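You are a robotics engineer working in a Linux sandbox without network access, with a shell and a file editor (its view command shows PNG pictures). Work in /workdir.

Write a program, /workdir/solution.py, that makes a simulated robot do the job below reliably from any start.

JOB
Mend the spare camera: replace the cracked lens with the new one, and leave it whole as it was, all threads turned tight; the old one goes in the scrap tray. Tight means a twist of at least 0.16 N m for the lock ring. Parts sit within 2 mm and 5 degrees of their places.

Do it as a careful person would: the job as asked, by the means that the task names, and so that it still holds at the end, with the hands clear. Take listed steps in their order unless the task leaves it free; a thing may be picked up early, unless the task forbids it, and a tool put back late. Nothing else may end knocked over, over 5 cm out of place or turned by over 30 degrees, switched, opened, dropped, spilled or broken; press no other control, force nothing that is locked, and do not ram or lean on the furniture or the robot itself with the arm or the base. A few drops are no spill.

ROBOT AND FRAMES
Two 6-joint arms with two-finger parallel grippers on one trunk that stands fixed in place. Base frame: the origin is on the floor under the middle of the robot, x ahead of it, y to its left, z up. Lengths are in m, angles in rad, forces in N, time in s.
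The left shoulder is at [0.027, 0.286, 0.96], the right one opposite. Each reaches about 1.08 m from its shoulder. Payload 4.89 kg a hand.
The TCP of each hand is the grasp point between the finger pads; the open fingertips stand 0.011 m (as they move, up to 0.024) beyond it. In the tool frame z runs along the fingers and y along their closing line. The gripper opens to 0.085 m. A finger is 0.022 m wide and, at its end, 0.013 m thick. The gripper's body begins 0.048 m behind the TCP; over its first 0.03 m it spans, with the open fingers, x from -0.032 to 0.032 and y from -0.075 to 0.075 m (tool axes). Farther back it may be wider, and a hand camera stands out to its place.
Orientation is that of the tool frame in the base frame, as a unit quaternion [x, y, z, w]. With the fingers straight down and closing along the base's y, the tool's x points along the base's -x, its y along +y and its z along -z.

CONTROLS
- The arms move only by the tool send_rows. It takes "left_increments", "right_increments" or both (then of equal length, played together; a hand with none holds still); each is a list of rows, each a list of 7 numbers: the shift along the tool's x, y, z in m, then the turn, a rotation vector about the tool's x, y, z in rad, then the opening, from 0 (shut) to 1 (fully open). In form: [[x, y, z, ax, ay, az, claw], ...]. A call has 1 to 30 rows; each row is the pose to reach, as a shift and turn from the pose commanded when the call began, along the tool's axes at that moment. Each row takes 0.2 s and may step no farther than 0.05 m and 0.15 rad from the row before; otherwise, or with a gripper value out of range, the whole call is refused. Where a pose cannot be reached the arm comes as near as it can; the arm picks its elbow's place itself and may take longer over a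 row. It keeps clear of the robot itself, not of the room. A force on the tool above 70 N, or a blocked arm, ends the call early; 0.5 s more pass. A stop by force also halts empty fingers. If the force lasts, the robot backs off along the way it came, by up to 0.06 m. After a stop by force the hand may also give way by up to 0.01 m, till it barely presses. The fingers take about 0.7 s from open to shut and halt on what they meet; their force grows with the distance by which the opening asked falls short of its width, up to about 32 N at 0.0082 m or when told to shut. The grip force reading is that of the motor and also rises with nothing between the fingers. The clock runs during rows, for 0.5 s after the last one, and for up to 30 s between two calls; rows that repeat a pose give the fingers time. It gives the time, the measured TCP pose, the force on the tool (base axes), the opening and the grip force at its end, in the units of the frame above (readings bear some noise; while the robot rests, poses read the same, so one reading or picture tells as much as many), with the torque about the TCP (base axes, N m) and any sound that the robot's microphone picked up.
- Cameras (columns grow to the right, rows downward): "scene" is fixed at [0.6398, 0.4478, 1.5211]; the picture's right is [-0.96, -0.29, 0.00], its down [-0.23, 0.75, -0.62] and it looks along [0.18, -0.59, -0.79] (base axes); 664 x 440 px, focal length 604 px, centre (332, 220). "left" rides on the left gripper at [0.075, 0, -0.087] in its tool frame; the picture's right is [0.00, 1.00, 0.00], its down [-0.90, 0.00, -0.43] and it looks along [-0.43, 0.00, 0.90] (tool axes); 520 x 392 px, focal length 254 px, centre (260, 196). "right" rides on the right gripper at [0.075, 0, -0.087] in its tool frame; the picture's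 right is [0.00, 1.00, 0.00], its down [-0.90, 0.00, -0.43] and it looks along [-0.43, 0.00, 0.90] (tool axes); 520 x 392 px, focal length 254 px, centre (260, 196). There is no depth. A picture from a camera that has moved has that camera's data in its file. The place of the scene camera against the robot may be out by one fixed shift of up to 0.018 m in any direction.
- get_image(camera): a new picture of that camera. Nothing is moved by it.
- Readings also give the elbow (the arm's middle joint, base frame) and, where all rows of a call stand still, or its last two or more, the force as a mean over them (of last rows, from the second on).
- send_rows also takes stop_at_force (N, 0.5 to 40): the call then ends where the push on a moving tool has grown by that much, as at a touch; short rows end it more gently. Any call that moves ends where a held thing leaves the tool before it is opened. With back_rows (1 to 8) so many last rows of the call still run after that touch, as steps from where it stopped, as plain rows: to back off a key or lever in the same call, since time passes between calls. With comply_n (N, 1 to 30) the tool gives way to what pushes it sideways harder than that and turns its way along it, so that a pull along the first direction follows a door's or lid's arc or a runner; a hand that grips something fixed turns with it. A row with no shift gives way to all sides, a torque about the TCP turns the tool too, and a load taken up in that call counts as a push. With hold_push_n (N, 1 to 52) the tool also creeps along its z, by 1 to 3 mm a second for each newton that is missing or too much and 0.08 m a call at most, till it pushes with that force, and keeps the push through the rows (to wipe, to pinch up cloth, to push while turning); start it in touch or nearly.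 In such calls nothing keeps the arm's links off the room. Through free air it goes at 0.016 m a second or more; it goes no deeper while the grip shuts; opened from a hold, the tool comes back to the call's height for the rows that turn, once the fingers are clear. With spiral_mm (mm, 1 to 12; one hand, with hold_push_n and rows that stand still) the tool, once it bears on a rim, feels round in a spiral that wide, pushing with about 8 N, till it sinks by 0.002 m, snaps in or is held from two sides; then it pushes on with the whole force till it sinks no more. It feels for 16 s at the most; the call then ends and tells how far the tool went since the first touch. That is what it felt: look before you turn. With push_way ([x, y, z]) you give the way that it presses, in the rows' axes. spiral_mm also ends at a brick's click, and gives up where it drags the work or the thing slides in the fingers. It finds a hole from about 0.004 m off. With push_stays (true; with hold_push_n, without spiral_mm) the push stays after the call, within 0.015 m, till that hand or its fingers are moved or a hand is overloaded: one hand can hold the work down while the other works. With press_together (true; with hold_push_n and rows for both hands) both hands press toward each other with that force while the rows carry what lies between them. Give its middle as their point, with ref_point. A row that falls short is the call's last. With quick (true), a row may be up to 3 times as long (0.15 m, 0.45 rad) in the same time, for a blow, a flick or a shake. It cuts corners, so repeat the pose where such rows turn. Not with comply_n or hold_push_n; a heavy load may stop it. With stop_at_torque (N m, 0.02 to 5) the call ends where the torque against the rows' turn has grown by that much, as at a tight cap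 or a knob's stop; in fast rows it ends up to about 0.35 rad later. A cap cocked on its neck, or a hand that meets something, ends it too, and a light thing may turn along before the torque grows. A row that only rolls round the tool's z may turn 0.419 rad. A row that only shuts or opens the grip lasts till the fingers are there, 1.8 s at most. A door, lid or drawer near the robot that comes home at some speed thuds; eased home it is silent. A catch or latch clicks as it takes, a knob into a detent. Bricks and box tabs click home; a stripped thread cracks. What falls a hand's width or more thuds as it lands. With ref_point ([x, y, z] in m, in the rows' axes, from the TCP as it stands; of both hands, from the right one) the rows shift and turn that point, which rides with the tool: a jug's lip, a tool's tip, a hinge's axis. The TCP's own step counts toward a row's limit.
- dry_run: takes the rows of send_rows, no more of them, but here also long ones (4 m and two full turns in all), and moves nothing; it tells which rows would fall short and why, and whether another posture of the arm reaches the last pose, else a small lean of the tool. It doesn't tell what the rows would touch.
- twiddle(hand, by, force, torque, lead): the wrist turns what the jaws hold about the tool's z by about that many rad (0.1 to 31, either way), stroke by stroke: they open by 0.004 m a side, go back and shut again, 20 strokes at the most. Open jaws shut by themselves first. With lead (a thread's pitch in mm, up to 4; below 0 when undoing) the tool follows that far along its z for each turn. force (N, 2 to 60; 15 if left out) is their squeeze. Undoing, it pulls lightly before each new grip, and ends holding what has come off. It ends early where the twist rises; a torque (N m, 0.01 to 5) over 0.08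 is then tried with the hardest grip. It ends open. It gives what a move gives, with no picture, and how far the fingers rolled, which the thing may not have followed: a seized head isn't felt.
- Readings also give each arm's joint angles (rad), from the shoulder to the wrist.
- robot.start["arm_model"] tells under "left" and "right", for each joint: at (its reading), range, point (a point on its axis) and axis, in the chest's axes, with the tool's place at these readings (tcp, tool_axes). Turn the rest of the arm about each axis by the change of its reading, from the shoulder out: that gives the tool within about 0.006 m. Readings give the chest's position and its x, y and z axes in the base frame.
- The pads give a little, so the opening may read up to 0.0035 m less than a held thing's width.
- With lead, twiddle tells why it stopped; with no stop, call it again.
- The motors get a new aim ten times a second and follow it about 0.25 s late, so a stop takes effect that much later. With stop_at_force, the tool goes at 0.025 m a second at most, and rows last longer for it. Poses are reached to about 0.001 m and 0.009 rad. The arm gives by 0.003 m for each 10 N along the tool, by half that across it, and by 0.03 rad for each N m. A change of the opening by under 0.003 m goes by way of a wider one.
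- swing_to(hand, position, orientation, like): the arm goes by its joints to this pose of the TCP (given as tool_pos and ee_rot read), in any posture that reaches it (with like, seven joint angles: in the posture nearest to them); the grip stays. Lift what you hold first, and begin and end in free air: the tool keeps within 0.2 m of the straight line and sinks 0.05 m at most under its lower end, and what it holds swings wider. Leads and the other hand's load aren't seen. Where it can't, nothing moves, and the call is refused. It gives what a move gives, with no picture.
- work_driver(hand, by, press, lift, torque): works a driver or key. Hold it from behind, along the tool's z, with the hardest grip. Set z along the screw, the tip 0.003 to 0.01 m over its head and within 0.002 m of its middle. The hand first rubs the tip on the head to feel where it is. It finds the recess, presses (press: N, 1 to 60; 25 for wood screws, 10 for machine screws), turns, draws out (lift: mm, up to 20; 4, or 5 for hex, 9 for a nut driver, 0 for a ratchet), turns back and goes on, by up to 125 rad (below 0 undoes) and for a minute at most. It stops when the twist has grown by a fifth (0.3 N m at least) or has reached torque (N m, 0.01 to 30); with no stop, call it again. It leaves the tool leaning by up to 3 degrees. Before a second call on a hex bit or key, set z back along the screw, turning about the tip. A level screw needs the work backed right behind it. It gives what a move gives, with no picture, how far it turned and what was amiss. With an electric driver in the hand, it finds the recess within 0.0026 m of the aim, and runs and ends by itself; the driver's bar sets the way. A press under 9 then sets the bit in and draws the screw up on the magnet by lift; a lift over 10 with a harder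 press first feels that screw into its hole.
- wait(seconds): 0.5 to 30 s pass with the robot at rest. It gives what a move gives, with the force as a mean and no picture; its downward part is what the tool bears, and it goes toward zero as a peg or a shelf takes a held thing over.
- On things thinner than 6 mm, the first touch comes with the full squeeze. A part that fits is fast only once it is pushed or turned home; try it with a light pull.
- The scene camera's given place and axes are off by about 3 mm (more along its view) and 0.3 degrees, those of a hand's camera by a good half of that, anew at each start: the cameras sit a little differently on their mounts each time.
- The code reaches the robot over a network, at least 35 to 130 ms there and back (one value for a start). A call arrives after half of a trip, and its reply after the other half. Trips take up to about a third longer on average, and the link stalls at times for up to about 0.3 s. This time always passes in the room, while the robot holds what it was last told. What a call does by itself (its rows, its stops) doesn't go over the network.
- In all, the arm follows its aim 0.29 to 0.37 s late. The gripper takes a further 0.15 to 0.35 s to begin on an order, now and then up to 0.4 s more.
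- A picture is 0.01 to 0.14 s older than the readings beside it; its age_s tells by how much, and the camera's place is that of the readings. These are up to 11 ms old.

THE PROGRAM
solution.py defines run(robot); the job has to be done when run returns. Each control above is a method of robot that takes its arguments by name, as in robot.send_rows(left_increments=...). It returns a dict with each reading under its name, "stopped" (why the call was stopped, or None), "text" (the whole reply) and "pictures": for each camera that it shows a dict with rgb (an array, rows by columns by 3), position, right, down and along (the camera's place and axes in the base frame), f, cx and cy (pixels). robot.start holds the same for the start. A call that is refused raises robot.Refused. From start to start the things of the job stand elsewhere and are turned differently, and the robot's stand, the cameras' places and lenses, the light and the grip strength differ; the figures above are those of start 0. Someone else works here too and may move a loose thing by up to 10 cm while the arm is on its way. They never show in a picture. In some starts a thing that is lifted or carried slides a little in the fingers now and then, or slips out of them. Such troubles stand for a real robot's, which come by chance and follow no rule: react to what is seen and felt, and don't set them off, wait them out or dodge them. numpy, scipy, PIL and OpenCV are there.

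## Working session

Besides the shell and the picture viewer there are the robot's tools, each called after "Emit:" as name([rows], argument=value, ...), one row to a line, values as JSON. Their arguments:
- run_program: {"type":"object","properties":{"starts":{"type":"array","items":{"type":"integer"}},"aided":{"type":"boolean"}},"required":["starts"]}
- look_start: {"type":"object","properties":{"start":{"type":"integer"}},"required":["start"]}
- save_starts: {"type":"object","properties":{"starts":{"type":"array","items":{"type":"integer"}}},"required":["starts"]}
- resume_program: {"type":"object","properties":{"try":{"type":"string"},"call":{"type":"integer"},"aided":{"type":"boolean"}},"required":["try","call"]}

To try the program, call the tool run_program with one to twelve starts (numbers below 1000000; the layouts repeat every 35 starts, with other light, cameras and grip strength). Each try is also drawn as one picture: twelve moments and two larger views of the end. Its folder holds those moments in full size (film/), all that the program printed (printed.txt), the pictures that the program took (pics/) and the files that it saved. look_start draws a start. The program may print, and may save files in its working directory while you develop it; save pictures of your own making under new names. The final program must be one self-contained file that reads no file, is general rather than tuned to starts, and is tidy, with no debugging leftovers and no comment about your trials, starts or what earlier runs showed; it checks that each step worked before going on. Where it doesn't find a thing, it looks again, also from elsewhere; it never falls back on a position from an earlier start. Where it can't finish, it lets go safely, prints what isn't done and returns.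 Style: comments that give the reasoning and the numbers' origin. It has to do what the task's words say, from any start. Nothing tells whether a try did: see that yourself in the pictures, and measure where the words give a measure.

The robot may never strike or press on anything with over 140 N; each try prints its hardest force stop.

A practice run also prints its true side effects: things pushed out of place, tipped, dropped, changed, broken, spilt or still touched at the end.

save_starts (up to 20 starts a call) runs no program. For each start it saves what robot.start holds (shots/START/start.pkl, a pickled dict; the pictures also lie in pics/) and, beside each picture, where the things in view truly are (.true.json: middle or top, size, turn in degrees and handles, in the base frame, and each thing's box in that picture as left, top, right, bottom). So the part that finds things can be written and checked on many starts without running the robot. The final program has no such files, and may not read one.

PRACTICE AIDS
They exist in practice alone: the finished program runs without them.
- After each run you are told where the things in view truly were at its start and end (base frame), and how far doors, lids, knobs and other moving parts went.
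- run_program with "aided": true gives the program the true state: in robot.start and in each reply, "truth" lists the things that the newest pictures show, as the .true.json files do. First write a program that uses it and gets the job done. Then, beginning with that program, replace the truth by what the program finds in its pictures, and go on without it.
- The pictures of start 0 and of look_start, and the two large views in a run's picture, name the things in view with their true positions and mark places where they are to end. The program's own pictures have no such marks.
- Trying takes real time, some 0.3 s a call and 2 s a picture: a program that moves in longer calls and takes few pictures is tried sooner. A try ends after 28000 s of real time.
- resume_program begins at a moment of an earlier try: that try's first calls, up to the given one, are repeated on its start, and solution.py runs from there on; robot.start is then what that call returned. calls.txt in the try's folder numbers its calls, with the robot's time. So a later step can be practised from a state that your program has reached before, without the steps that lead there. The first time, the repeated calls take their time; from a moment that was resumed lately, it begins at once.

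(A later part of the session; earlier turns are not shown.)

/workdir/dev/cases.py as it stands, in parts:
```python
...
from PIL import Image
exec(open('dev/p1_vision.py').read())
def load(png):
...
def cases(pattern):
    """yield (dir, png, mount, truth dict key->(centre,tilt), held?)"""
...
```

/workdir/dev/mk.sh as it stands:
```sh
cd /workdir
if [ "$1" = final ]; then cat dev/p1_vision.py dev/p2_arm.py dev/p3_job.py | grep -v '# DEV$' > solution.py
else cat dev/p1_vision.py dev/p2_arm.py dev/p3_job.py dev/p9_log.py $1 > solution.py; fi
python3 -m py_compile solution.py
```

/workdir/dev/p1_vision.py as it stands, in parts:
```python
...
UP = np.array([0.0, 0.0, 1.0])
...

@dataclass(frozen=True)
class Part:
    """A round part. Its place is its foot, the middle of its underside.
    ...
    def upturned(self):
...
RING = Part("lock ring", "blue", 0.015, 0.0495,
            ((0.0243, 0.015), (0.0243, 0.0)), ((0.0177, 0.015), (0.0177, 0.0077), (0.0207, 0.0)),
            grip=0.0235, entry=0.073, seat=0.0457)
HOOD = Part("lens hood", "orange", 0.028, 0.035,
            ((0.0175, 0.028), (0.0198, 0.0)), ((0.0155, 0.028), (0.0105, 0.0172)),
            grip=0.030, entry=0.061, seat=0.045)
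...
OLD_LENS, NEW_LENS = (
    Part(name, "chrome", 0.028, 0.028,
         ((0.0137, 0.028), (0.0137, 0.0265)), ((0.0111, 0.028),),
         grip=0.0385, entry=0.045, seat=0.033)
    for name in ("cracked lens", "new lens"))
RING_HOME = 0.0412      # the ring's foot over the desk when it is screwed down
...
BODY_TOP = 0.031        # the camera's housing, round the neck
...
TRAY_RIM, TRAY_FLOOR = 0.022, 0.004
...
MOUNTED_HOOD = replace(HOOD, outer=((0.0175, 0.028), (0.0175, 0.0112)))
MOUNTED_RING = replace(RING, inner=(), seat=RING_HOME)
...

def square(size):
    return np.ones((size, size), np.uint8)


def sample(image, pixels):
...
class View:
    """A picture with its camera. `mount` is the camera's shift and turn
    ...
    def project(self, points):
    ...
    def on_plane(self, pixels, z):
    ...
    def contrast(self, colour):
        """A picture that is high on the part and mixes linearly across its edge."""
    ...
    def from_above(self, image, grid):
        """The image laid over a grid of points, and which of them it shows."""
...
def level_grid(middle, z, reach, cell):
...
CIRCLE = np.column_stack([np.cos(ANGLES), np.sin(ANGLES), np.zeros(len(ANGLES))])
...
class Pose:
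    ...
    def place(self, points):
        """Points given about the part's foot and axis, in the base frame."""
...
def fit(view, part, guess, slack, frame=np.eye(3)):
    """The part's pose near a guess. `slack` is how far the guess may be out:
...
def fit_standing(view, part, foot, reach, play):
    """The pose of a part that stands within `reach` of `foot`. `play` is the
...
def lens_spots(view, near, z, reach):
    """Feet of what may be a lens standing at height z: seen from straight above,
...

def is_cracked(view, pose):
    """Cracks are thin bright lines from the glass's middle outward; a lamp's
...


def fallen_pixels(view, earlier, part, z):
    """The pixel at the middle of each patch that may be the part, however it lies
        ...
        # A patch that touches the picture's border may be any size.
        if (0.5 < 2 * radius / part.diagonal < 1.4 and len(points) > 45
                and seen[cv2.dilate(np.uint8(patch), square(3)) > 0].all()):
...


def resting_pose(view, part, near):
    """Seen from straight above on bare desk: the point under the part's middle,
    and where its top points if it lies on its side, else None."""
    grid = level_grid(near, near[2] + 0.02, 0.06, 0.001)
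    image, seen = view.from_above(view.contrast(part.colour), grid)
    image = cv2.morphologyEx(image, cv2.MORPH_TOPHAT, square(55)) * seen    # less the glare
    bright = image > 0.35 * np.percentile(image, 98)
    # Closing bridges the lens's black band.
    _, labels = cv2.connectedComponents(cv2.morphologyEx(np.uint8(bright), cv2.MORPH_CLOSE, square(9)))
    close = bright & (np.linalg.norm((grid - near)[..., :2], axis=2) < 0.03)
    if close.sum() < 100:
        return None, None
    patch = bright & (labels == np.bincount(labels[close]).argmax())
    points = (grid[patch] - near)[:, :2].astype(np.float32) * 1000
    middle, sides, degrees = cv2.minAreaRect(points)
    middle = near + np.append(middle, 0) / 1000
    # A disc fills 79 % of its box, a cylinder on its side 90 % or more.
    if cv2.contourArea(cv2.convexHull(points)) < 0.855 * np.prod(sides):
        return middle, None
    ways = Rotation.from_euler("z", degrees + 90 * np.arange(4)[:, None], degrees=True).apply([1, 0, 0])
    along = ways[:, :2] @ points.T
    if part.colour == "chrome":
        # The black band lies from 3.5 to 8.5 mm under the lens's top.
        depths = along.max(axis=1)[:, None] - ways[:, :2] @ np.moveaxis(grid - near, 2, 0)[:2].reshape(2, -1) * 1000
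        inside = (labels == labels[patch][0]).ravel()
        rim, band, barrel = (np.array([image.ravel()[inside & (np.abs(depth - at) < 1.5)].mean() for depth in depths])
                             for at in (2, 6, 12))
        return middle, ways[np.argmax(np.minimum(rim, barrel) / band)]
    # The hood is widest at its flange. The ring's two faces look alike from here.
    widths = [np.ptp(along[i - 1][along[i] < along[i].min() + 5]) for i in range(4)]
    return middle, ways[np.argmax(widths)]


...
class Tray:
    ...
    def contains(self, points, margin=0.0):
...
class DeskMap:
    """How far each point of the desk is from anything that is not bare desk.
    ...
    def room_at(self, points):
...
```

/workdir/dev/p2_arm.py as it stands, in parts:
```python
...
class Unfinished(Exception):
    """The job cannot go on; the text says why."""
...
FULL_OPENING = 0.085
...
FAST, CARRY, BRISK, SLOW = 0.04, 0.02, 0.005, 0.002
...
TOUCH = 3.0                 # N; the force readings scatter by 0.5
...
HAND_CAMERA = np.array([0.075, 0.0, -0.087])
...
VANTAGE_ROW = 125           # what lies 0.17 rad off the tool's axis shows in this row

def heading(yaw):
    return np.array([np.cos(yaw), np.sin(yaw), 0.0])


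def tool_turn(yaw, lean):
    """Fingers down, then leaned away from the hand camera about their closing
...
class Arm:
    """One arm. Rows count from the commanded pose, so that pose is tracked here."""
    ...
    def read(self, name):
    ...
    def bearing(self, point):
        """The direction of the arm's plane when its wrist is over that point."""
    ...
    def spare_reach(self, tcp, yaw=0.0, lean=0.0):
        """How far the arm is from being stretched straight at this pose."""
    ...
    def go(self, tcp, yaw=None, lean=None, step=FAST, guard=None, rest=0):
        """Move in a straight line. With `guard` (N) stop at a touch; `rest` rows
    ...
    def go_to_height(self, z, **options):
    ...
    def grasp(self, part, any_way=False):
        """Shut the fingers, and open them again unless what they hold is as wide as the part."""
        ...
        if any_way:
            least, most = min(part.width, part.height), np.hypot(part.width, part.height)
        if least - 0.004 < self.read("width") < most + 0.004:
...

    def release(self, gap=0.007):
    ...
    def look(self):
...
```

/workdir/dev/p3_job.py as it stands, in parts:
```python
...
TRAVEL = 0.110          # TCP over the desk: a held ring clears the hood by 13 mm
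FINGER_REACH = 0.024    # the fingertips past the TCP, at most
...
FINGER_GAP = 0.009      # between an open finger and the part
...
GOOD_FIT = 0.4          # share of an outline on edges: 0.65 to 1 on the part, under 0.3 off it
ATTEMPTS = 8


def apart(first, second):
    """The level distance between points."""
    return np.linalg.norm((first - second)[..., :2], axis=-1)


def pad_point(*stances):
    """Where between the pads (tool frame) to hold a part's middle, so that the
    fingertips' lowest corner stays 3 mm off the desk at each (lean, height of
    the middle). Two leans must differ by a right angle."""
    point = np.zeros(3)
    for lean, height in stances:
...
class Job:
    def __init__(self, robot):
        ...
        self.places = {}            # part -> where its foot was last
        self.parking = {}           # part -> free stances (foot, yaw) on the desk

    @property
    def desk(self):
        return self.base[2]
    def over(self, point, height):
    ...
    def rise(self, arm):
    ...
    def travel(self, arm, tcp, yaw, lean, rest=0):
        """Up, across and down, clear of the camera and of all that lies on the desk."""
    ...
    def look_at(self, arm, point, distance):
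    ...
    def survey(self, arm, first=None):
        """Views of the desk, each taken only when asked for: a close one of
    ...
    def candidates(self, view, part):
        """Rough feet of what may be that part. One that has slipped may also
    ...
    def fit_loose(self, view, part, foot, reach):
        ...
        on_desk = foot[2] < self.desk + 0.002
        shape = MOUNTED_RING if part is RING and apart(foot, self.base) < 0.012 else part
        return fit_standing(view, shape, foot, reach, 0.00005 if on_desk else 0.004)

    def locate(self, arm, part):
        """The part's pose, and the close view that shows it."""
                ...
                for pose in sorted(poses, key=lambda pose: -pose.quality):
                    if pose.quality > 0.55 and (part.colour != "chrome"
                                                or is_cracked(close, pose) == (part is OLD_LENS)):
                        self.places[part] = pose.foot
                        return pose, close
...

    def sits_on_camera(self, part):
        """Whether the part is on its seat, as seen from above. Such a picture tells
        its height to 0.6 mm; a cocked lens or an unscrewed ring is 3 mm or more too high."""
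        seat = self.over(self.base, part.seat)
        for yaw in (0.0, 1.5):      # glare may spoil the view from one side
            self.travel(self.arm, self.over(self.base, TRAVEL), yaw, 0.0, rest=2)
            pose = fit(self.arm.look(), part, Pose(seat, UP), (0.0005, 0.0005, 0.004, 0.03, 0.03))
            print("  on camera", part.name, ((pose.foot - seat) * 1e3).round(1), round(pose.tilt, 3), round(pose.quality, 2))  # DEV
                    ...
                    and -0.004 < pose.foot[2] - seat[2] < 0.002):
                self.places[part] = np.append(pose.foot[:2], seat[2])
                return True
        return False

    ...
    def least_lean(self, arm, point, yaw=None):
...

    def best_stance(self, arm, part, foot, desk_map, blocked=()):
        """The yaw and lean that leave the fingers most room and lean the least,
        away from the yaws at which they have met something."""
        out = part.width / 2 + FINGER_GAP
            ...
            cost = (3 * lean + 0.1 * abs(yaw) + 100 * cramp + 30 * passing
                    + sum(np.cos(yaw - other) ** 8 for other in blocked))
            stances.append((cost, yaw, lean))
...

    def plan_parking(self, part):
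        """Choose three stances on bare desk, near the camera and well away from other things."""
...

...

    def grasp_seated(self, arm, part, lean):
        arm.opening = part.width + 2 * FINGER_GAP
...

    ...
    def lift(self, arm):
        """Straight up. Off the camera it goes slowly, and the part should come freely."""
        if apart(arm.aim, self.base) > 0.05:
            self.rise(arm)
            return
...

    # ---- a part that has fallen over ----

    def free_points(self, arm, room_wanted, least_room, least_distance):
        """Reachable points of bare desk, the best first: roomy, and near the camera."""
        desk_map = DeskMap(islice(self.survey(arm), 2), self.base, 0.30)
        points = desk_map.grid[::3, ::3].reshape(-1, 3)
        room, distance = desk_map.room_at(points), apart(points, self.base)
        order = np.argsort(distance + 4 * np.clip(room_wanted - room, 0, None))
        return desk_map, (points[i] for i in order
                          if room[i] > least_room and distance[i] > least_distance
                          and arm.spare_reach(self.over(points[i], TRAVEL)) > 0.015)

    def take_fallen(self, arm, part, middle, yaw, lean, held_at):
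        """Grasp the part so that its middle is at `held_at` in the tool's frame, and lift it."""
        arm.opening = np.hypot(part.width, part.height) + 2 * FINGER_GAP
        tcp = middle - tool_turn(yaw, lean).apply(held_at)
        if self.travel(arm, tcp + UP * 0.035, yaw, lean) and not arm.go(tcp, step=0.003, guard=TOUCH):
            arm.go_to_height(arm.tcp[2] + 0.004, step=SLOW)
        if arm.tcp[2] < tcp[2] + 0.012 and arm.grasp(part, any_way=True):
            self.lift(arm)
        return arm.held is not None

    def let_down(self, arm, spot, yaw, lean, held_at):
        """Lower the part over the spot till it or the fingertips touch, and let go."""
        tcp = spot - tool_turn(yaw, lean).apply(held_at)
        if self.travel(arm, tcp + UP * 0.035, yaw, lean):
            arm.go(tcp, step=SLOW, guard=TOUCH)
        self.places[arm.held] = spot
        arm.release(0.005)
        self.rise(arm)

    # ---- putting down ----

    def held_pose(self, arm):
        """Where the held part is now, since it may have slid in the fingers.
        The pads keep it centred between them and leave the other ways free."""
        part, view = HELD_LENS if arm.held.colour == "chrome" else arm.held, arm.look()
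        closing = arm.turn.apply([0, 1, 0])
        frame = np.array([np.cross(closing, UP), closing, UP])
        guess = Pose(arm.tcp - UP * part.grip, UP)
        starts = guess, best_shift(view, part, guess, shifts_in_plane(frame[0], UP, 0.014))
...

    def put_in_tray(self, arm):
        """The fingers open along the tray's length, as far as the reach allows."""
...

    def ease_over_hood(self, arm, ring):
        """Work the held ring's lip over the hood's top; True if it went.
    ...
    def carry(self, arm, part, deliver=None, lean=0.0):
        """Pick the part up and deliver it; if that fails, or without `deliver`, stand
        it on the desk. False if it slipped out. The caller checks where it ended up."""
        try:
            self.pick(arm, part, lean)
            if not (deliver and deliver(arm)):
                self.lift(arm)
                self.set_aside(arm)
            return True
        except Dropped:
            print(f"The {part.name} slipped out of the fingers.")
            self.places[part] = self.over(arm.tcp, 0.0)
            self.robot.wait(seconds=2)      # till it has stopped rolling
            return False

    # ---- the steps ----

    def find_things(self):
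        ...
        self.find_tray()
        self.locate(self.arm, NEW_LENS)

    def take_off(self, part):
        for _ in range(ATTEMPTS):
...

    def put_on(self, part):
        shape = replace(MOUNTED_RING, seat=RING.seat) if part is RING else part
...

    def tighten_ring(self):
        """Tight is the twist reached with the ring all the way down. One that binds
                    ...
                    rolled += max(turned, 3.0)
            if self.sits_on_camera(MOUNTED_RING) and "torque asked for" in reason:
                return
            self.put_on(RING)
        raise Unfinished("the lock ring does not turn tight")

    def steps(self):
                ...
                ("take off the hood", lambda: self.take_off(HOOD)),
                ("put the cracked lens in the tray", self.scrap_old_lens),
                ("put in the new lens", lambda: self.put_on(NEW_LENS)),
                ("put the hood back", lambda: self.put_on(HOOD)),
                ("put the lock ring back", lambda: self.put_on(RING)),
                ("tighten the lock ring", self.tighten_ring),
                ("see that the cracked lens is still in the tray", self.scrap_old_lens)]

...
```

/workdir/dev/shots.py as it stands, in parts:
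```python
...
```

```bash
cd /workdir && python3 - <<'E'
p='dev/p1_vision.py'; s=open(p).read()
a=s.index("def resting_pose"); b=s.index("@dataclass\nclass Tray:")
s=s[:a]+'''def resting_pose(view, part, near):
    """From straight above bare desk: the point under the part's middle, and where
    its top points if it lies on its side. None for what does not apply."""
    grid = level_grid(near, near[2] + 0.02, 0.06, 0.001)
    image, seen = view.from_above(view.contrast(part.colour), grid)
    image = cv2.morphologyEx(image, cv2.MORPH_TOPHAT, square(55)) * seen    # less the desk's glare
    # Closing bridges the lens's black band.
    bright = cv2.morphologyEx(np.uint8(image > 0.35 * np.percentile(image, 98)), cv2.MORPH_CLOSE, square(9))
    _, labels = cv2.connectedComponents(bright)
    close = (bright > 0) & (apart(grid, near) < 0.03)
    if close.sum() < 100:
        return None, None
    patch = labels == np.bincount(labels[close]).argmax()
    points = np.float32((grid[patch] - near)[:, :2] * 1000)     # mm
    middle, sides, degrees = cv2.minAreaRect(points)
    middle = near + np.append(middle, 0) / 1000
    # A disc fills 79 % of its box, a cylinder on its side 90 % or more.
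    if cv2.contourArea(cv2.convexHull(points)) < 0.855 * np.prod(sides):
        return middle, None
    ways = np.array([heading(np.radians(degrees + 90 * i)) for i in range(4)])
    along = ways[:, :2] @ points.T
    if part.colour == "chrome":
        # The band lies from 3.5 to 8.5 mm under the top, between rim and barrel.
        slices = np.abs(along.max(axis=1)[:, None] - along - np.array([2, 6, 12])[:, None, None]) < 1.5
        rim, band, barrel = slices @ image[patch] / (slices.sum(axis=2) + 1e-9)
        return middle, ways[np.argmax(np.minimum(rim, barrel) / (band + 1))]
    # The hood is widest at its foot. The ring's two faces look alike from here.
    widths = [np.ptp(along[i - 1][along[i] < along[i].min() + 5]) for i in range(4)]
    return middle, ways[np.argmax(widths)]


'''+s[b:]
s=s.replace('''def square(size):''','''def apart(first, second):
    """The level distance between points."""
    return np.linalg.norm((first - second)[..., :2], axis=-1)


def heading(yaw):
    return np.array([np.cos(yaw), np.sin(yaw), 0.0])


def square(size):''')
open(p,'w').write(s)
p='dev/p2_arm.py'; s=open(p).read()
s=s.replace('''def heading(yaw):
    return np.array([np.cos(yaw), np.sin(yaw), 0.0])


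''','')
s=s.replace("np.hypot(part.width, part.height)","part.diagonal")
open(p,'w').write(s)

p='dev/p3_job.py'; s=open(p).read()
s=s.replace('''def apart(first, second):
    """The level distance between points."""
    return np.linalg.norm((first - second)[..., :2], axis=-1)


''','')
s=s.replace("ATTEMPTS = 8\n",'''# A quarter turn of the hand. At the first lean its camera is underneath and must clear the desk.
TIPPING_LEANS = (0.61, 0.61 - np.pi / 2)
ATTEMPTS = 10
''')
s=s.replace('''        self.parking = {}           # part -> free stances (foot, yaw) on the desk
''','''        self.parking = {}           # part -> free stances (foot, yaw) on the desk
        self.bad_yaws = []          # at which the fingers have just failed to take a part
        self.first_views = []       # the survey before anything was moved
''')
# locate
a=s.index("    def locate(self, arm, part):"); b=s.index("    def sits_on_camera")
s=s[:a]+'''    def stands_upright(self, view, part, pose):
        """Whether a fit is the part, the right way up. Ring and hood have much the
        same outline either way, but a slanted view through their holes differs."""
        if part.colour == "chrome":
            return pose.quality > 0.55 and is_cracked(view, pose) == (part is OLD_LENS)
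        if apart(pose.foot, self.base) < 0.012:
            return pose.quality > GOOD_FIT
        return pose.quality > max(0.55, self.fit_loose(view, part.upturned(), pose.foot, 0.003).quality)

    def locate(self, arm, part):
        """The pose of the standing part and the close view that shows it, or None twice."""
        for view in self.survey(arm, self.places.get(part)):
            for spot in self.candidates(view, part)[:4]:
                close = view
                off_middle = np.linalg.norm(view.project(spot) - [view.centre[0], VANTAGE_ROW])
                if np.linalg.norm(view.place - spot) > 0.27 or off_middle > 35:
                    close = self.look_at(arm, spot, 0.25)
                poses = [self.fit_loose(close, part, other, 0.012)
                         for other in self.candidates(close, part) if apart(other, spot) < 0.04]
                print("  poses", part.name, [(pose.foot.round(4).tolist(), round(float(pose.quality), 2)) for pose in poses])  # DEV
                for pose in sorted(poses, key=lambda pose: -pose.quality):
                    if self.stands_upright(close, part, pose):
                        self.places[part] = pose.foot
                        return pose, close
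        return None, None

    def locate_fallen(self, part):
        """The point under the part however it lies, on the camera, in the tray or on the desk."""
        for view, earlier in zip(islice(self.survey(self.arm), 5), self.first_views):
            spots = []
            for pixel in fallen_pixels(view, earlier, part, self.desk + 0.02):
                for height, reach in ((NEW_LENS.entry, 0.018), (BODY_TOP, 0.035), (0.0, np.inf)):
                    spot = view.on_plane(pixel, self.desk + height + 0.02) - UP * 0.02
                    if apart(spot, self.base) < reach:
                        spots.append(spot + UP * TRAY_FLOOR * self.tray.contains(spot))
                        break
            if part.colour == "chrome":
                other = self.places.get(NEW_LENS if part is OLD_LENS else OLD_LENS, self.base)
                others = [other, *lens_spots(view, self.base, self.desk, 0.40)]
                spots = [spot for spot in spots if apart(np.array(others), spot).min() > 0.02]
            print("  fallen", part.name, np.round(spots, 4).tolist())  # DEV
            if spots:
                return min(spots, key=lambda spot: apart(spot, self.places[part]))
        raise Unfinished(f"the {part.name} was not found")

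'''+s[b:]
# stances
s=s.replace('''    def best_stance(self, arm, part, foot, desk_map, blocked=()):
        """The yaw and lean that leave the fingers most room and lean the least,
        away from the yaws at which they have met something."""''','''    def best_stance(self, arm, part, foot, desk_map):
        """The yaw and lean that leave the fingers most room and lean the least."""''')
s=s.replace("for other in blocked))","for other in self.bad_yaws))")
a=s.index("    def plan_parking(self, part):"); b=s.index("    def grasp_seated")
s=s[:a]+'''    def picking_stance(self, arm, part, foot, view):
        own_outline = np.vstack([foot + CIRCLE * part.outer[-1][0] + UP * height
                                 for height in (0, part.height)])
        return self.best_stance(arm, part, foot, DeskMap([view], self.over(foot, 0.0), 0.11, own_outline))

    def free_points(self, least_room, ample_room, least_distance):
        """A map of the desk, and its bare points in easy reach: first those that
        have ample room and are near the camera."""
        desk_map = DeskMap(islice(self.survey(self.arm), 2), self.base, 0.30)
        points = desk_map.grid[::3, ::3].reshape(-1, 3)
        room, distance = desk_map.room_at(points), apart(points, self.base)
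        order = np.argsort(distance + 4 * np.clip(ample_room - room, 0, None))
        return desk_map, (points[i] for i in order
                          if room[i] > least_room and distance[i] > least_distance
                          and self.arm.spare_reach(self.over(points[i], TRAVEL)) > 0.015)

    def plan_parking(self, part):
        """Choose up to three stances on bare desk, well away from other things."""
        desk_map, points = self.free_points(part.width / 2 + 0.012, 0.07, 0.09)
        stances = []
        for point in points:
            if all(apart(point, other) > 0.05 for other, _ in stances):
                stances.append((point, self.best_stance(self.arm, part, point, desk_map)[0]))
                if len(stances) == 3:
                    break
        if not stances:
            raise Unfinished(f"there is no free place on the desk for the {part.name}")
        self.parking[part] = stances

    # ---- picking up ----

    def pick(self, arm, part, lean):
        """One try at taking the part from wherever it is, with at least that lean."""
        if part in self.untouched:
            self.untouched.remove(part)
            foot = self.places[part] = self.over(self.base, RING_HOME if part is RING else part.seat)
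            view = None
        else:
            pose, view = self.locate(arm, part)
            if pose is None:
                self.recover(arm, part)
                return False
            foot = pose.foot
        if apart(foot, self.base) > 0.004 or foot[2] > self.desk + part.seat + 0.005:
            self.grasp_loose(arm, part, foot, view, lean)
        elif part is RING:
            self.unscrew_ring(foot[2] - self.desk)
        else:
            self.grasp_seated(arm, part, lean)
        if arm.held:
            self.lift(arm)
        return arm.held is not None

    def grasp_loose(self, arm, part, foot, view, least_lean):
        """Someone may move the part meanwhile, so look again from just above it
        and once more before the fingers shut."""
        yaw, lean = self.picking_stance(arm, part, foot, view)
        lean = max(lean, least_lean)
        # A leaning fingertip reaches lower with its corner.
        grip = UP * (part.grip + 0.005 * lean)
        arm.opening = part.width + 2 * FINGER_GAP
        self.travel(arm, foot + UP * (part.height + FINGER_REACH + 0.008), yaw, lean, rest=1)
        pose = self.fit_loose(arm.look(), part, foot, 0.005)
        if pose.quality < GOOD_FIT:
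            return
        arm.go(pose.foot + grip, step=0.003, guard=TOUCH)
        if np.linalg.norm(arm.tcp - pose.foot - grip) > 0.005:
            self.bad_yaws.append(yaw)
            return
        pose = self.fit_loose(arm.look(), part, pose.foot, 0.004)
        if pose.quality > GOOD_FIT and apart(pose.foot, arm.tcp) < 0.004 and arm.grasp(part):
            if pose.foot[2] < self.desk + 0.002:
                self.parking.setdefault(part, [(self.over(pose.foot, 0.0), yaw)])

'''+s[b:]
s=s.replace('''        """Straight up. Off the camera it goes slowly, and the part should come freely."""
''','''        """Straight up. Off the camera it goes slowly, and the part should come freely."""
        self.bad_yaws.clear()
''')
# fallen section
a=s.index("    # ---- a part that has fallen over ----"); b=s.index("    # ---- putting down ----")
s=s[:a]+s[b:]
s=s.replace("    # ---- the steps ----\n",'''    # ---- a part that has fallen over ----

    def take_fallen(self, arm, part, middle, yaw, lean, held_at):
        """Grasp the part with its middle at `held_at` in the tool's frame, and lift it."""
        arm.opening = part.diagonal + 2 * FINGER_GAP
        tcp = middle - tool_turn(yaw, lean).apply(held_at)
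        if self.travel(arm, tcp + UP * 0.035, yaw, lean) and not arm.go(tcp, step=0.003, guard=TOUCH):
            arm.go_to_height(arm.tcp[2] + 0.005, step=SLOW)     # the fingertips advance as they shut
        if np.linalg.norm(arm.tcp - tcp) < 0.015 and arm.grasp(part, any_way=True):
            self.lift(arm)
        else:
            self.bad_yaws.append(yaw)
        return arm.held is not None

    def let_down(self, arm, spot, yaw, lean, held_at):
        """Lower the part over the spot till it or the fingertips touch, and let go."""
        tcp = spot - tool_turn(yaw, lean).apply(held_at)
        self.travel(arm, tcp + UP * 0.035, yaw, lean)
        arm.go_to_height(tcp[2], step=SLOW, guard=TOUCH)
        self.places[arm.held] = spot
        arm.release(0.005)
        self.rise(arm)

    def look_down_on(self, part):
        tcp = self.over(self.places[part], TRAVEL) + HAND_CAMERA[0] * heading(0.0)
        self.arm.opening = FULL_OPENING
        self.travel(self.arm, tcp, 0.0, self.least_lean(self.arm, tcp, 0.0), rest=1)
        view = self.arm.look()
        middle, top = resting_pose(view, part, self.places[part])
        print("  resting", part.name, middle, top)  # DEV
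        return middle, top

    def tip(self, part, yaw):
        """Give the part a quarter turn where it is: what was up comes to point along `yaw`."""
        middle, top = self.look_down_on(part)
        heights = (part.height / 2, part.width / 2)[::1 if top is None else -1]
        held_at = pad_point(*zip(TIPPING_LEANS, heights))
        if middle is not None and self.take_fallen(self.arm, part, middle + UP * heights[0],
                                                   yaw, TIPPING_LEANS[0], held_at):
            self.let_down(self.arm, middle, yaw, TIPPING_LEANS[1], held_at)

    def stand_up(self, part, yaw):
        """Stand up a part that lies on open desk, in quarter turns toward `yaw`."""
        arm = self.arm
        middle, top = self.look_down_on(part)
        if top is not None:
            # First lay it with its top toward the hand that is going to tip it.
            along = np.arctan(top[1] / top[0])
            held_at = pad_point((0.0, part.width / 2))
            if not self.take_fallen(arm, part, middle + UP * part.width / 2, along, 0.0, held_at):
                return
            self.let_down(arm, self.places[part], -yaw * np.sign(top[0]), 0.0, held_at)
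            self.tip(part, yaw)
        self.travel(arm, self.over(self.places[part], TRAVEL), 0.0, 0.0, rest=1)
        view = arm.look()
        if not self.stands_upright(view, part, self.fit_loose(view, part, self.places[part], 0.012)):
            self.tip(part, yaw)
            self.tip(part, yaw)

    def recover(self, arm, part):
        """Take a fallen part as it lies. The old lens goes to the tray like that;
        the others go where the leaning hand has room to stand them up."""
        spot = self.locate_fallen(part)
        if part is OLD_LENS:
            goal, goal_lean = self.tray.middle, self.least_lean(arm, self.tray.middle)
            goal_yaw = self.tray_yaw(arm, goal_lean)
        else:
            tipping_yaw = -arm.side * np.pi / 2
            # The leaning hand is as low as the tray's rim for 0.06 and as the hood for 0.13.
            points = (point for point in self.free_points(0.06, 0.10, 0.14)[1]
                      if all(arm.spare_reach(self.over(point, TRAVEL), tipping_yaw, lean) > 0.03
                             for lean in TIPPING_LEANS))
            goal = next(points, None)
            if goal is None:
                raise Unfinished(f"there is no room to stand the {part.name} up")
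        yaw, lean = self.picking_stance(arm, part, spot, self.look_at(arm, spot, 0.25))
        held_at = pad_point((lean, part.height / 2))
        if self.take_fallen(arm, part, spot + UP * part.height / 2, yaw, lean, held_at):
            if part is OLD_LENS:
                self.let_down(arm, goal, goal_yaw, goal_lean, held_at)
            else:
                self.let_down(arm, goal, yaw, lean, held_at)
                self.stand_up(part, tipping_yaw)

    # ---- the steps ----
''')
a=s.index("    def put_in_tray(self, arm):"); b=s.index("    def ease_over_hood")
s=s[:a]+'''    def tray_yaw(self, arm, lean):
        """The fingers open along the tray's length, as far as the reach allows."""
        yaws = [yaw for yaw in np.arange(-1.6, 1.61, 0.1)
                if self.least_lean(arm, self.tray.middle, yaw) <= lean + 0.01]
        return min(yaws, key=lambda yaw: abs(np.cos(yaw - self.tray.bearing)),
                   default=arm.bearing(self.tray.middle))

    def put_in_tray(self, arm):
        return self.put_down(arm, self.tray.middle + UP * TRAY_FLOOR, self.tray_yaw(arm, arm.lean), gap=0.004)

'''+s[b:]
s=s.replace('''        """Pick the part up and deliver it; if that fails, or without `deliver`, stand
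        it on the desk. False if it slipped out. The caller checks where it ended up."""
        try:
            self.pick(arm, part, lean)
            if not (deliver and deliver(arm)):
                self.lift(arm)
                self.set_aside(arm)
            return True
        except Dropped:
            print(f"The {part.name} slipped out of the fingers.")
            self.places[part] = self.over(arm.tcp, 0.0)
            self.robot.wait(seconds=2)      # till it has stopped rolling
            return False
''','''        """One try at picking the part up and delivering it; if it cannot be delivered,
        or without `deliver`, it is stood on the desk. True if the hand put it down
        as planned, but the caller still looks where it ended up."""
        try:
            if not self.pick(arm, part, lean):
                return False
            if deliver and deliver(arm):
                return True
            self.lift(arm)
            self.set_aside(arm)
            return deliver is None
        except Dropped:
            print(f"The {part.name} slipped out of the fingers.")
            self.places[part] = self.over(arm.tcp, 0.0)
            self.robot.wait(seconds=3)      # till it has stopped rolling
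            return False
''')
s=s.replace('''        self.locate(self.arm, NEW_LENS)

''','''        if self.locate(self.arm, NEW_LENS)[0] is None:
            raise Unfinished("the new lens was not found")
        self.first_views = list(islice(self.survey(self.arm), 5))

''')
a=s.index("    def put_on(self, part):"); b=s.index("    def tighten_ring")
s=s[:a]+'''    def take_out_old_lens(self):
        """If the old lens gets lost on the way, the camera is put together all the same."""
        try:
            self.scrap_old_lens()
        except Unfinished:
            if any(arm.held for arm in self.arms) or self.sits_on_camera(OLD_LENS):
                raise

    def put_on(self, part):
        for _ in range(ATTEMPTS):
            if self.carry(self.arm, part, self.seat) and self.sits_on_camera(part):
                return
        raise Unfinished(f"the {part.name} does not go on")

    def put_ring_on(self):
        """A ring that snags or falls may take the loose hood off its seat."""
        for _ in range(ATTEMPTS):
            placed = self.carry(self.arm, RING, self.seat)
            if not self.sits_on_camera(MOUNTED_HOOD):
                self.take_off(RING)
                self.put_on(HOOD)
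            elif placed and self.sits_on_camera(replace(MOUNTED_RING, seat=RING.seat)):
                return
        raise Unfinished("the lock ring does not go on")

'''+s[b:]
s=s.replace("            self.put_on(RING)\n        raise","            self.put_ring_on()\n        raise")
s=s.replace('("put the lock ring back", lambda: self.put_on(RING))','("put the lock ring back", self.put_ring_on)')
s=s.replace('("put the cracked lens in the tray", self.scrap_old_lens)','("take out the cracked lens", self.take_out_old_lens)')
s=s.replace('"see that the cracked lens is still in the tray"','"see that the cracked lens is in the tray"')
# the hood's place
s=s.replace('''                self.places[part] = np.append(pose.foot[:2], seat[2])
                return True''','''                self.seated_at = np.append(pose.foot[:2], seat[2])
                return True''')
open(p,'w').write(s)
E
grep -n "places\[HOOD\]\|seated_at" dev/p3_job.py
```

```text
248:                self.seated_at = np.append(pose.foot[:2], seat[2])
451:        top = self.places[HOOD] + UP * HOOD.height
```

```bash
cd /workdir && python3 - <<'E'
p='dev/p3_job.py'; s=open(p).read()
a=s.index("    def stands_upright"); b=s.index("    def locate(self, arm, part):")
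s=s[:a]+'''    def upright_pose(self, view, part, foot, reach):
        """The part's pose from a close, slanted view, or None unless it stands there
        the right way up. Upturned, it has much the same outline, but not inside."""
        pose = self.fit_loose(view, part, foot, reach)
        if part.colour == "chrome":
            upright = shows_glass(view, pose)
        else:
            upright = pose.quality >= self.fit_loose(view, part.upturned(), foot, reach).quality
        return pose if upright and pose.quality > GOOD_FIT else None

'''+s[b:]
s=s.replace("                    if self.stands_upright(close, part, pose):\n",'''                    if pose.quality > 0.55 and (part.colour != "chrome"
                                                or is_cracked(close, pose) == (part is OLD_LENS)):
''')
s=s.replace('shape = MOUNTED_RING if part is RING and apart(foot, self.base) < 0.012 else part','shape = MOUNTED_RING if part.colour == "blue" and apart(foot, self.base) < 0.012 else part')
s=s.replace('''                other = self.places.get(NEW_LENS if part is OLD_LENS else OLD_LENS, self.base)
                others = [other, *lens_spots(view, self.base, self.desk, 0.40)]
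''','''                others = [self.places[NEW_LENS if part is OLD_LENS else OLD_LENS],
                          *lens_spots(view, self.base, self.desk, 0.40)]
''')
s=s.replace('''    def sits_on_camera(self, part):
''','''    def sits_on_camera(self, part, shape=None):
''')
s=s.replace('''        seat = self.over(self.base, part.seat)
        for yaw in (0.0, 1.5):''','''        shape = shape or part
        seat = self.over(self.base, shape.seat)
        for yaw in (0.0, 1.5):''')
s=s.replace("pose = fit(self.arm.look(), part, Pose(seat, UP)","pose = fit(self.arm.look(), shape, Pose(seat, UP)")
s=s.replace("self.seated_at = np.append","self.places[part] = np.append")
s=s.replace("if not self.sits_on_camera(MOUNTED_HOOD):","if not self.sits_on_camera(HOOD):")
s=s.replace("self.sits_on_camera(replace(MOUNTED_RING, seat=RING.seat))","self.sits_on_camera(RING, replace(MOUNTED_RING, seat=RING.seat))")
s=s.replace("self.sits_on_camera(MOUNTED_RING) and","self.sits_on_camera(RING, MOUNTED_RING) and")
s=s.replace('''            if pose is None:
                self.recover(arm, part)
                return False
''','''            if pose is None or len(self.bad_yaws) >= 3:
                self.recover(arm, part, pose.foot if pose else self.locate_fallen(part))
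                return False
''')
s=s.replace('''    def recover(self, arm, part):
''','''    def recover(self, arm, part, spot):
''').replace('''        spot = self.locate_fallen(part)
        if part is OLD_LENS:''','''        if part is OLD_LENS:''')
a=s.index("        pose = self.fit_loose(arm.look(), part, foot, 0.005)"); b=s.index("    def grasp_seated")
s=s[:a]+'''        pose = self.upright_pose(arm.look(), part, foot, 0.005)
        if pose:
            arm.go(pose.foot + grip, step=0.003, guard=TOUCH)
            if np.linalg.norm(arm.tcp - pose.foot - grip) < 0.005:
                pose = self.fit_loose(arm.look(), part, pose.foot, 0.004)
                if pose.quality > GOOD_FIT and apart(pose.foot, arm.tcp) < 0.004:
                    arm.grasp(part)
        if not arm.held:
            self.bad_yaws.append(yaw)
        elif foot[2] < self.desk + 0.002:
            self.parking[part] = [(self.over(foot, 0.0), yaw)] + self.parking.get(part, [])

'''+s[b:]
a=s.index("    def look_down_on"); b=s.index("    def tip(self")
s=s[:a]+'''    def look_down_on(self, part, yaw):
        self.arm.opening = FULL_OPENING
        tcp = self.over(self.places[part], TRAVEL) + HAND_CAMERA[0] * heading(yaw)
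        self.travel(self.arm, tcp, yaw, 0.0, rest=1)
        return resting_pose(self.arm.look(), part, self.places[part])

'''+s[b:]
s=s.replace("middle, top = self.look_down_on(part)\n","middle, top = self.look_down_on(part, yaw)\n        print('  resting', part.name, middle, top)  # DEV\n")
s=s.replace('''        self.travel(arm, self.over(self.places[part], TRAVEL), 0.0, 0.0, rest=1)
        view = arm.look()
        if not self.stands_upright(view, part, self.fit_loose(view, part, self.places[part], 0.012)):
''','''        self.travel(arm, self.over(self.places[part], TRAVEL), yaw, 0.0, rest=1)
        if not self.upright_pose(arm.look(), part, self.places[part], 0.012):
''')
open(p,'w').write(s)
p='dev/p1_vision.py'; s=open(p).read()
s=s.replace('''def is_cracked(view, pose):''','''def shows_glass(view, pose):
    """Even with a glint, a lens's glass is far darker than its rim; its underside is plain metal."""
    glass, rim = (sample(view.contrast("chrome"), view.project(pose.place(CIRCLE * radius + UP * NEW_LENS.height)))
                  for radius in (0.009, 0.0125))
    return np.percentile(glass, 25) < 0.65 * np.percentile(rim, 75)


def is_cracked(view, pose):''')
open(p,'w').write(s)
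E
cat > dev/x.py <<'E'
exec(open('dev/shots.py').read())
def ratio(view,pose):
    glass, rim = (sample(view.contrast("chrome"), view.project(pose.place(CIRCLE * radius + UP * NEW_LENS.height))) for radius in (0.009, 0.0125))
    return round(float(np.percentile(glass, 25) / np.percentile(rim, 75)),2), round(float(np.median(glass) / np.median(rim)),2), round(float(pose.quality),2)
import collections
g=collections.defaultdict(list)
for d,png,mount,name,i,k,c,t in shots('runs/023_start*'):
    if name=='cracked lens' and k>0:
        v=View(load(png),mount,228); g[round(t/90)*90].append(ratio(v,fit_standing(v,OLD_LENS,np.append(c[:2],0.75),0.012,0.00005)))
# the slanted looks of ordinary picks
P={'N':NEW_LENS,'H':HOOD,'R':RING}
for d,png,mount,st,nxt in list(cases('runs/021_*'))+list(cases('runs/022_*')):
    if 'sf3' not in nxt: continue
    v=None
    for k,part in P.items():
        if k not in st or st[k][0][2]>0.766: continue
        v=v or View(load(png),mount,228); foot=np.append(st[k][0][:2],0.75)
        if np.linalg.norm(v.place-foot)>0.18 or abs(v.project(foot)[0]-260)>10: continue
        q=fit_standing(v,part,foot,0.005,0.00005)
        g[k].append(ratio(v,q) if k=='N' else (q.quality,fit_standing(v,part.upturned(),foot,0.005,0.00005).quality))
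for k in g: a=np.array(g[k]); print(k,len(a),a.min(0).round(2),a.max(0).round(2),(a[:,0]-a[:,1]).min().round(2))
E
python3 dev/x.py
```

```text
0 12 [0.27 0.32 0.93] [0.34 0.44 0.99] -0.12
90 12 [0.33 0.92 0.29] [0.58 1.17 0.38] -0.76
180 6 [0.68 0.94 0.47] [0.98 1.02 0.62] -0.26
N 25 [0.23 0.31 0.84] [0.37 0.46 0.96] -0.16
H 25 [0.83 0.29] [1.  0.5] 0.35
R 24 [0.94 0.35] [1.   0.57] 0.41
```

```bash
cd /workdir && python3 - <<'E'
p='dev/p1_vision.py'; s=open(p).read()
s=s.replace("return np.percentile(glass, 25) < 0.65 * np.percentile(rim, 75)","return np.median(glass) < 0.7 * np.median(rim)")
s=s.replace('''"""Even with a glint, a lens's glass is far darker than its rim; its underside is plain metal."""''','''"""A lens's glass is under half as bright as its rim; its underside is plain metal."""''')
open(p,'w').write(s)
E
cat > dev/t13.py <<'E'

# injected drops: the fingers open in mid-move, mostly near the camera
_send = Arm.send
_st = {'n': 0, 'rng': None, 'job': None}
def _drop_send(self, poses, **o):
    job = _st['job']
    if self.held and self.opening == 0 and _st['n'] < 3 and len(poses) > 2 and 'hold_push_n' not in o:
        rng = _st['rng'] = _st['rng'] or np.random.default_rng(int(abs(job.base[0]) * 1e7))
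        level = abs(poses[-1][2] - self.aim[2]) < 0.01 and apart(poses[-1][:3], self.aim) > 0.03
        if rng.random() < (0.35 if level else 0.04):
            _st['n'] += 1
            path = np.linspace(self.pose, poses[-1], 60)
            d = apart(path[:, :3], job.base); want = rng.uniform(0.008, 0.05)
            k = int(np.abs(d - want).argmin()) if level else rng.integers(5, 55)
            part, self.held = self.held, None
            n = max(1, int(np.ceil(k / 59 * len(poses))))
            _send(self, list(np.linspace(self.pose, path[k], n + 1)[1:]))
            self.opening = 0.085; _send(self, [self.pose] * 2)
            self.go_to_height(max(self.aim[2], job.desk + TRAVEL), step=0.01)
            self.opening = 0.0; _send(self, [self.pose] * 2)
            self.robot.wait(seconds=3)
            t = [x for x in self.robot.r.get_image(camera='scene')['truth'] + self.robot.r.get_image(camera=self.hand)['truth'] if x['name'] == part.name]
            print('DROP', part.name, 'from', ((path[k][:3] - job.base) * 1e3).round().tolist(), 'to', (((np.array(t[0]['centre']) - job.base) * 1e3).round().tolist(), t[0]['tilt']) if t else None)
            raise Dropped
    return _send(self, poses, **o)
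Arm.send = _drop_send
_init = Job.__init__
def _init2(self, robot):
    _init(self, robot); _st.update(job=self, n=0, rng=None)
Job.__init__ = _init2
_print0 = print
def print(*a):
    if 'slipped out' in str(a[0]): a = ('  ' + a[0],)
    _print0(*a)
E
bash dev/mk.sh dev/t13.py
```

```text
(no output)
```

Emit:
run_program(starts=[51,58,59,60,61,62,63,64], aided=true)

```text
start 51: the program ran to its end; ended at 461 s after 153 calls; force stops 0; side effects: none; picture: runs/024_start51/film.png
truly, at the start (base frame, m): new lens middle [0.72, -0.224, 0.764], turned -149.0 degrees; lens hood middle [0.73, -0.09, 0.809], turned -90.0 degrees; lock ring middle [0.73, -0.09, 0.799], turned -90.0 degrees; cracked lens middle [0.73, -0.09, 0.797], turned -90.0 degrees; scrap tray top [0.76, 0.08, 0.754], turned -90.0 degrees; scrap tray middle [0.76, 0.08, 0.761], turned -90.0 degrees
truly, at the end (base frame, m): new lens middle [0.731, -0.09, 0.797], turned -138.0 degrees; lens hood middle [0.73, -0.09, 0.809], turned -90.0 degrees; lock ring middle [0.73, -0.09, 0.799], turned -77.0 degrees; cracked lens middle [0.76, 0.08, 0.768], turned -98.0 degrees; scrap tray top [0.76, 0.08, 0.754], turned -90.0 degrees

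start 58: the program ran to its end; ended at 1114 s after 593 calls; force stops 0; side effects: scrap tray was pushed out of place; picture: runs/024_start58/film.png
truly, at the start (base frame, m): new lens middle [0.959, -0.222, 0.764], turned 37.0 degrees; lens hood middle [0.88, -0.14, 0.809], turned -90.0 degrees; lock ring middle [0.88, -0.14, 0.799], turned -90.0 degrees; cracked lens middle [0.88, -0.14, 0.797], turned -90.0 degrees; scrap tray top [0.91, 0.03, 0.754], turned -90.0 degrees
truly, at the end (base frame, m): new lens middle [0.88, -0.14, 0.797], turned 44.0 degrees; lens hood middle [0.88, -0.141, 0.809], turned -95.0 degrees; lock ring middle [0.88, -0.14, 0.799], turned -96.0 degrees; cracked lens middle [0.88, 0.087, 0.768], turned -111.0 degrees; scrap tray top [0.878, 0.087, 0.754], turned -85.0 degrees
DROP cracked lens from [0.0, 0.0, 97.0] to ([-0.0, 0.0, 47.0], 0)
DROP cracked lens from [4.0, 23.0, 110.0] to ([51.0, 113.0, 14.0], 90)
DROP cracked lens from [33.0, 178.0, 91.0] to ([106.0, 157.0, 14.0], 91)

start 59: the program ran to its end; ended at 681 s after 290 calls; force stops 0; side effects: none; picture: runs/024_start59/film.png
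truly, at the start (base frame, m): new lens middle [0.883, -0.111, 0.764], turned -40.0 degrees; lens hood middle [0.78, -0.04, 0.809], turned -90.0 degrees; lock ring middle [0.78, -0.04, 0.799], turned -90.0 degrees; cracked lens middle [0.78, -0.04, 0.797], turned -90.0 degrees; scrap tray top [0.687, -0.004, 0.754], turned -105.0 degrees; scrap tray middle [0.687, -0.004, 0.761], turned -105.0 degrees; computer mouse middle [0.97, -0.215, 0.769], turned -82.0 degrees
truly, at the end (base frame, m): new lens middle [0.78, -0.04, 0.797], turned -33.0 degrees; lens hood middle [0.78, -0.04, 0.809], turned -50.0 degrees; lock ring middle [0.78, -0.04, 0.799], turned -99.0 degrees; cracked lens middle [0.69, 0.024, 0.768], turned 165.0 degrees; scrap tray top [0.687, -0.003, 0.754], turned -105.0 degrees
DROP cracked lens from [-8.0, 3.0, 110.0] to ([-134.0, -111.0, 15.0], 91)
DROP cracked lens from [-94.0, 26.0, 110.0] to ([-90.0, 64.0, 19.0], 91)
DROP lock ring from [0.0, -12.0, 110.0] to ([9.0, -105.0, 8.0], 180)

start 60: the program ran to its end; ended at 823 s after 356 calls; force stops 0; side effects: none; picture: runs/024_start60/film.png
truly, at the start (base frame, m): new lens middle [0.862, -0.097, 0.764], turned -9.0 degrees; lens hood middle [0.83, 0.01, 0.809], turned -90.0 degrees; lock ring middle [0.83, 0.01, 0.799], turned -90.0 degrees; cracked lens middle [0.83, 0.01, 0.797], turned -90.0 degrees; scrap tray top [0.86, 0.18, 0.754], turned -90.0 degrees; scrap tray middle [0.86, 0.18, 0.761], turned -90.0 degrees
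truly, at the end (base frame, m): new lens middle [0.83, 0.01, 0.797], turned 17.0 degrees; lens hood middle [0.83, 0.009, 0.809], turned 74.0 degrees; lock ring middle [0.83, 0.01, 0.799], turned -98.0 degrees; cracked lens middle [0.864, 0.184, 0.768], turned 121.0 degrees; scrap tray top [0.862, 0.184, 0.754], turned -92.0 degrees
DROP lock ring from [-54.0, -126.0, 86.0] to ([-54.0, -121.0, 7.0], 0)
DROP cracked lens from [2.0, 11.0, 110.0] to ([2.0, 10.0, 59.0], 0)
DROP lens hood from [-22.0, 29.0, 110.0] to ([-80.0, 19.0, 19.0], 95)

start 61: the program ran to its end; ended at 793 s after 378 calls; force stops 0; side effects: none; picture: runs/024_start61/film.png
truly, at the start (base frame, m): new lens middle [0.771, -0.136, 0.764], turned 159.0 degrees; lens hood middle [0.78, 0.01, 0.809], turned -90.0 degrees; lock ring middle [0.78, 0.01, 0.799], turned -90.0 degrees; cracked lens middle [0.78, 0.01, 0.797], turned -90.0 degrees; scrap tray top [0.81, 0.18, 0.754], turned -90.0 degrees; scrap tray middle [0.81, 0.18, 0.761], turned -90.0 degrees; computer mouse middle [0.97, -0.165, 0.769], turned -82.0 degrees; white wire middle [1.0, -0.4, 0.754]
truly, at the end (base frame, m): new lens middle [0.78, 0.01, 0.797], turned 158.0 degrees; lens hood middle [0.78, 0.01, 0.809], turned -80.0 degrees; lock ring middle [0.78, 0.01, 0.799], turned -11.0 degrees; cracked lens middle [0.809, 0.182, 0.768], turned -90.0 degrees; scrap tray top [0.81, 0.18, 0.754], turned -90.0 degrees
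DROP lock ring from [-15.0, 20.0, 110.0] to ([-41.0, 110.0, 7.0], 180)
DROP lock ring from [-86.0, -106.0, 15.0] to ([-86.0, -106.0, 7.0], 0)

start 62: the program ran to its end; ended at 684 s after 316 calls; force stops 0; side effects: none; picture: runs/024_start62/film.png
truly, at the start (base frame, m): new lens middle [0.69, -0.063, 0.764], turned -109.0 degrees; lens hood middle [0.73, 0.06, 0.809], turned -90.0 degrees; lock ring middle [0.73, 0.06, 0.799], turned -90.0 degrees; cracked lens middle [0.73, 0.06, 0.797], turned -90.0 degrees; scrap tray top [0.694, 0.152, 0.757], turned -88.0 degrees; scrap tray middle [0.694, 0.152, 0.764], turned -88.0 degrees; computer mouse middle [0.92, -0.115, 0.769], turned -82.0 degrees
truly, at the end (base frame, m): new lens middle [0.73, 0.06, 0.797], turned -111.0 degrees; lens hood middle [0.73, 0.06, 0.809], turned 102.0 degrees; lock ring middle [0.73, 0.06, 0.799], turned -34.0 degrees; cracked lens middle [0.701, 0.153, 0.771], turned -90.0 degrees; scrap tray top [0.694, 0.152, 0.757], turned -88.0 degrees; scrap tray middle [0.694, 0.152, 0.764], turned -88.0 degrees
DROP lock ring from [53.0, -115.0, 110.0] to ([57.0, -112.0, 7.0], 0)
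DROP lens hood from [-49.0, -3.0, 110.0] to ([-89.0, -3.0, 14.0], 180)
DROP lens hood from [-72.0, -34.0, 110.0] to ([-76.0, -35.0, 14.0], 180)

start 63: the program ran to its end; ended at 424 s after 207 calls; force stops 0; side effects: none; picture: runs/024_start63/film.png
truly, at the start (base frame, m): new lens middle [0.833, -0.173, 0.764], turned 149.0 degrees; lens hood middle [0.78, 0.01, 0.809], turned -90.0 degrees; lock ring middle [0.78, 0.01, 0.799], turned -90.0 degrees; cracked lens middle [0.78, 0.01, 0.797], turned -90.0 degrees; scrap tray top [0.81, 0.18, 0.754], turned -90.0 degrees; scrap tray middle [0.81, 0.18, 0.761], turned -90.0 degrees
truly, at the end (base frame, m): new lens middle [0.833, -0.173, 0.764], turned 149.0 degrees; lens hood middle [0.78, 0.01, 0.809], turned -90.0 degrees; lock ring middle [0.696, -0.126, 0.757], turned -76.0 degrees; cracked lens middle [0.78, 0.01, 0.797], turned -90.0 degrees; scrap tray top [0.81, 0.18, 0.754], turned -90.0 degrees
DROP lock ring from [-4.0, -23.0, 110.0] to ([-45.0, -115.0, 7.0], 180)
DROP lock ring from [-42.0, -220.0, 55.0] to ([-42.0, -212.0, 7.0], 180)
DROP lock ring from [-84.0, -92.0, 110.0] to ([-84.0, -136.0, 7.0], 180)
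Stopped: the lock ring could not be set aside. Not done: take off the lock ring; take off the hood; take out the cracked lens; put in the new lens; put the hood back; put the lock ring back; tighten the lock ring; see that the cracked lens is in the tray

start 64: the program ran to its end; ended at 881 s after 406 calls; force stops 0; side effects: none; picture: runs/024_start64/film.png
truly, at the start (base frame, m): new lens middle [0.686, -0.184, 0.764], turned 111.0 degrees; lens hood middle [0.78, -0.09, 0.809], turned -90.0 degrees; lock ring middle [0.78, -0.09, 0.799], turned -90.0 degrees; cracked lens middle [0.78, -0.09, 0.797], turned -90.0 degrees; scrap tray top [0.81, 0.08, 0.754], turned -90.0 degrees; scrap tray middle [0.81, 0.08, 0.761], turned -90.0 degrees
truly, at the end (base frame, m): new lens middle [0.78, -0.09, 0.797], turned -153.0 degrees; lens hood middle [0.78, -0.09, 0.809], turned -91.0 degrees; lock ring middle [0.78, -0.09, 0.799], turned -110.0 degrees; cracked lens middle [0.811, 0.081, 0.768], turned -75.0 degrees; scrap tray top [0.81, 0.08, 0.754], turned -90.0 degrees
DROP cracked lens from [32.0, 171.0, 102.0] to ([31.0, 171.0, 17.0], 0)
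DROP new lens from [-30.0, -30.0, 110.0] to ([55.0, -112.0, 13.0], 0)
DROP new lens from [11.0, -23.0, 110.0] to ([-5.0, -276.0, 13.0], 90)
```

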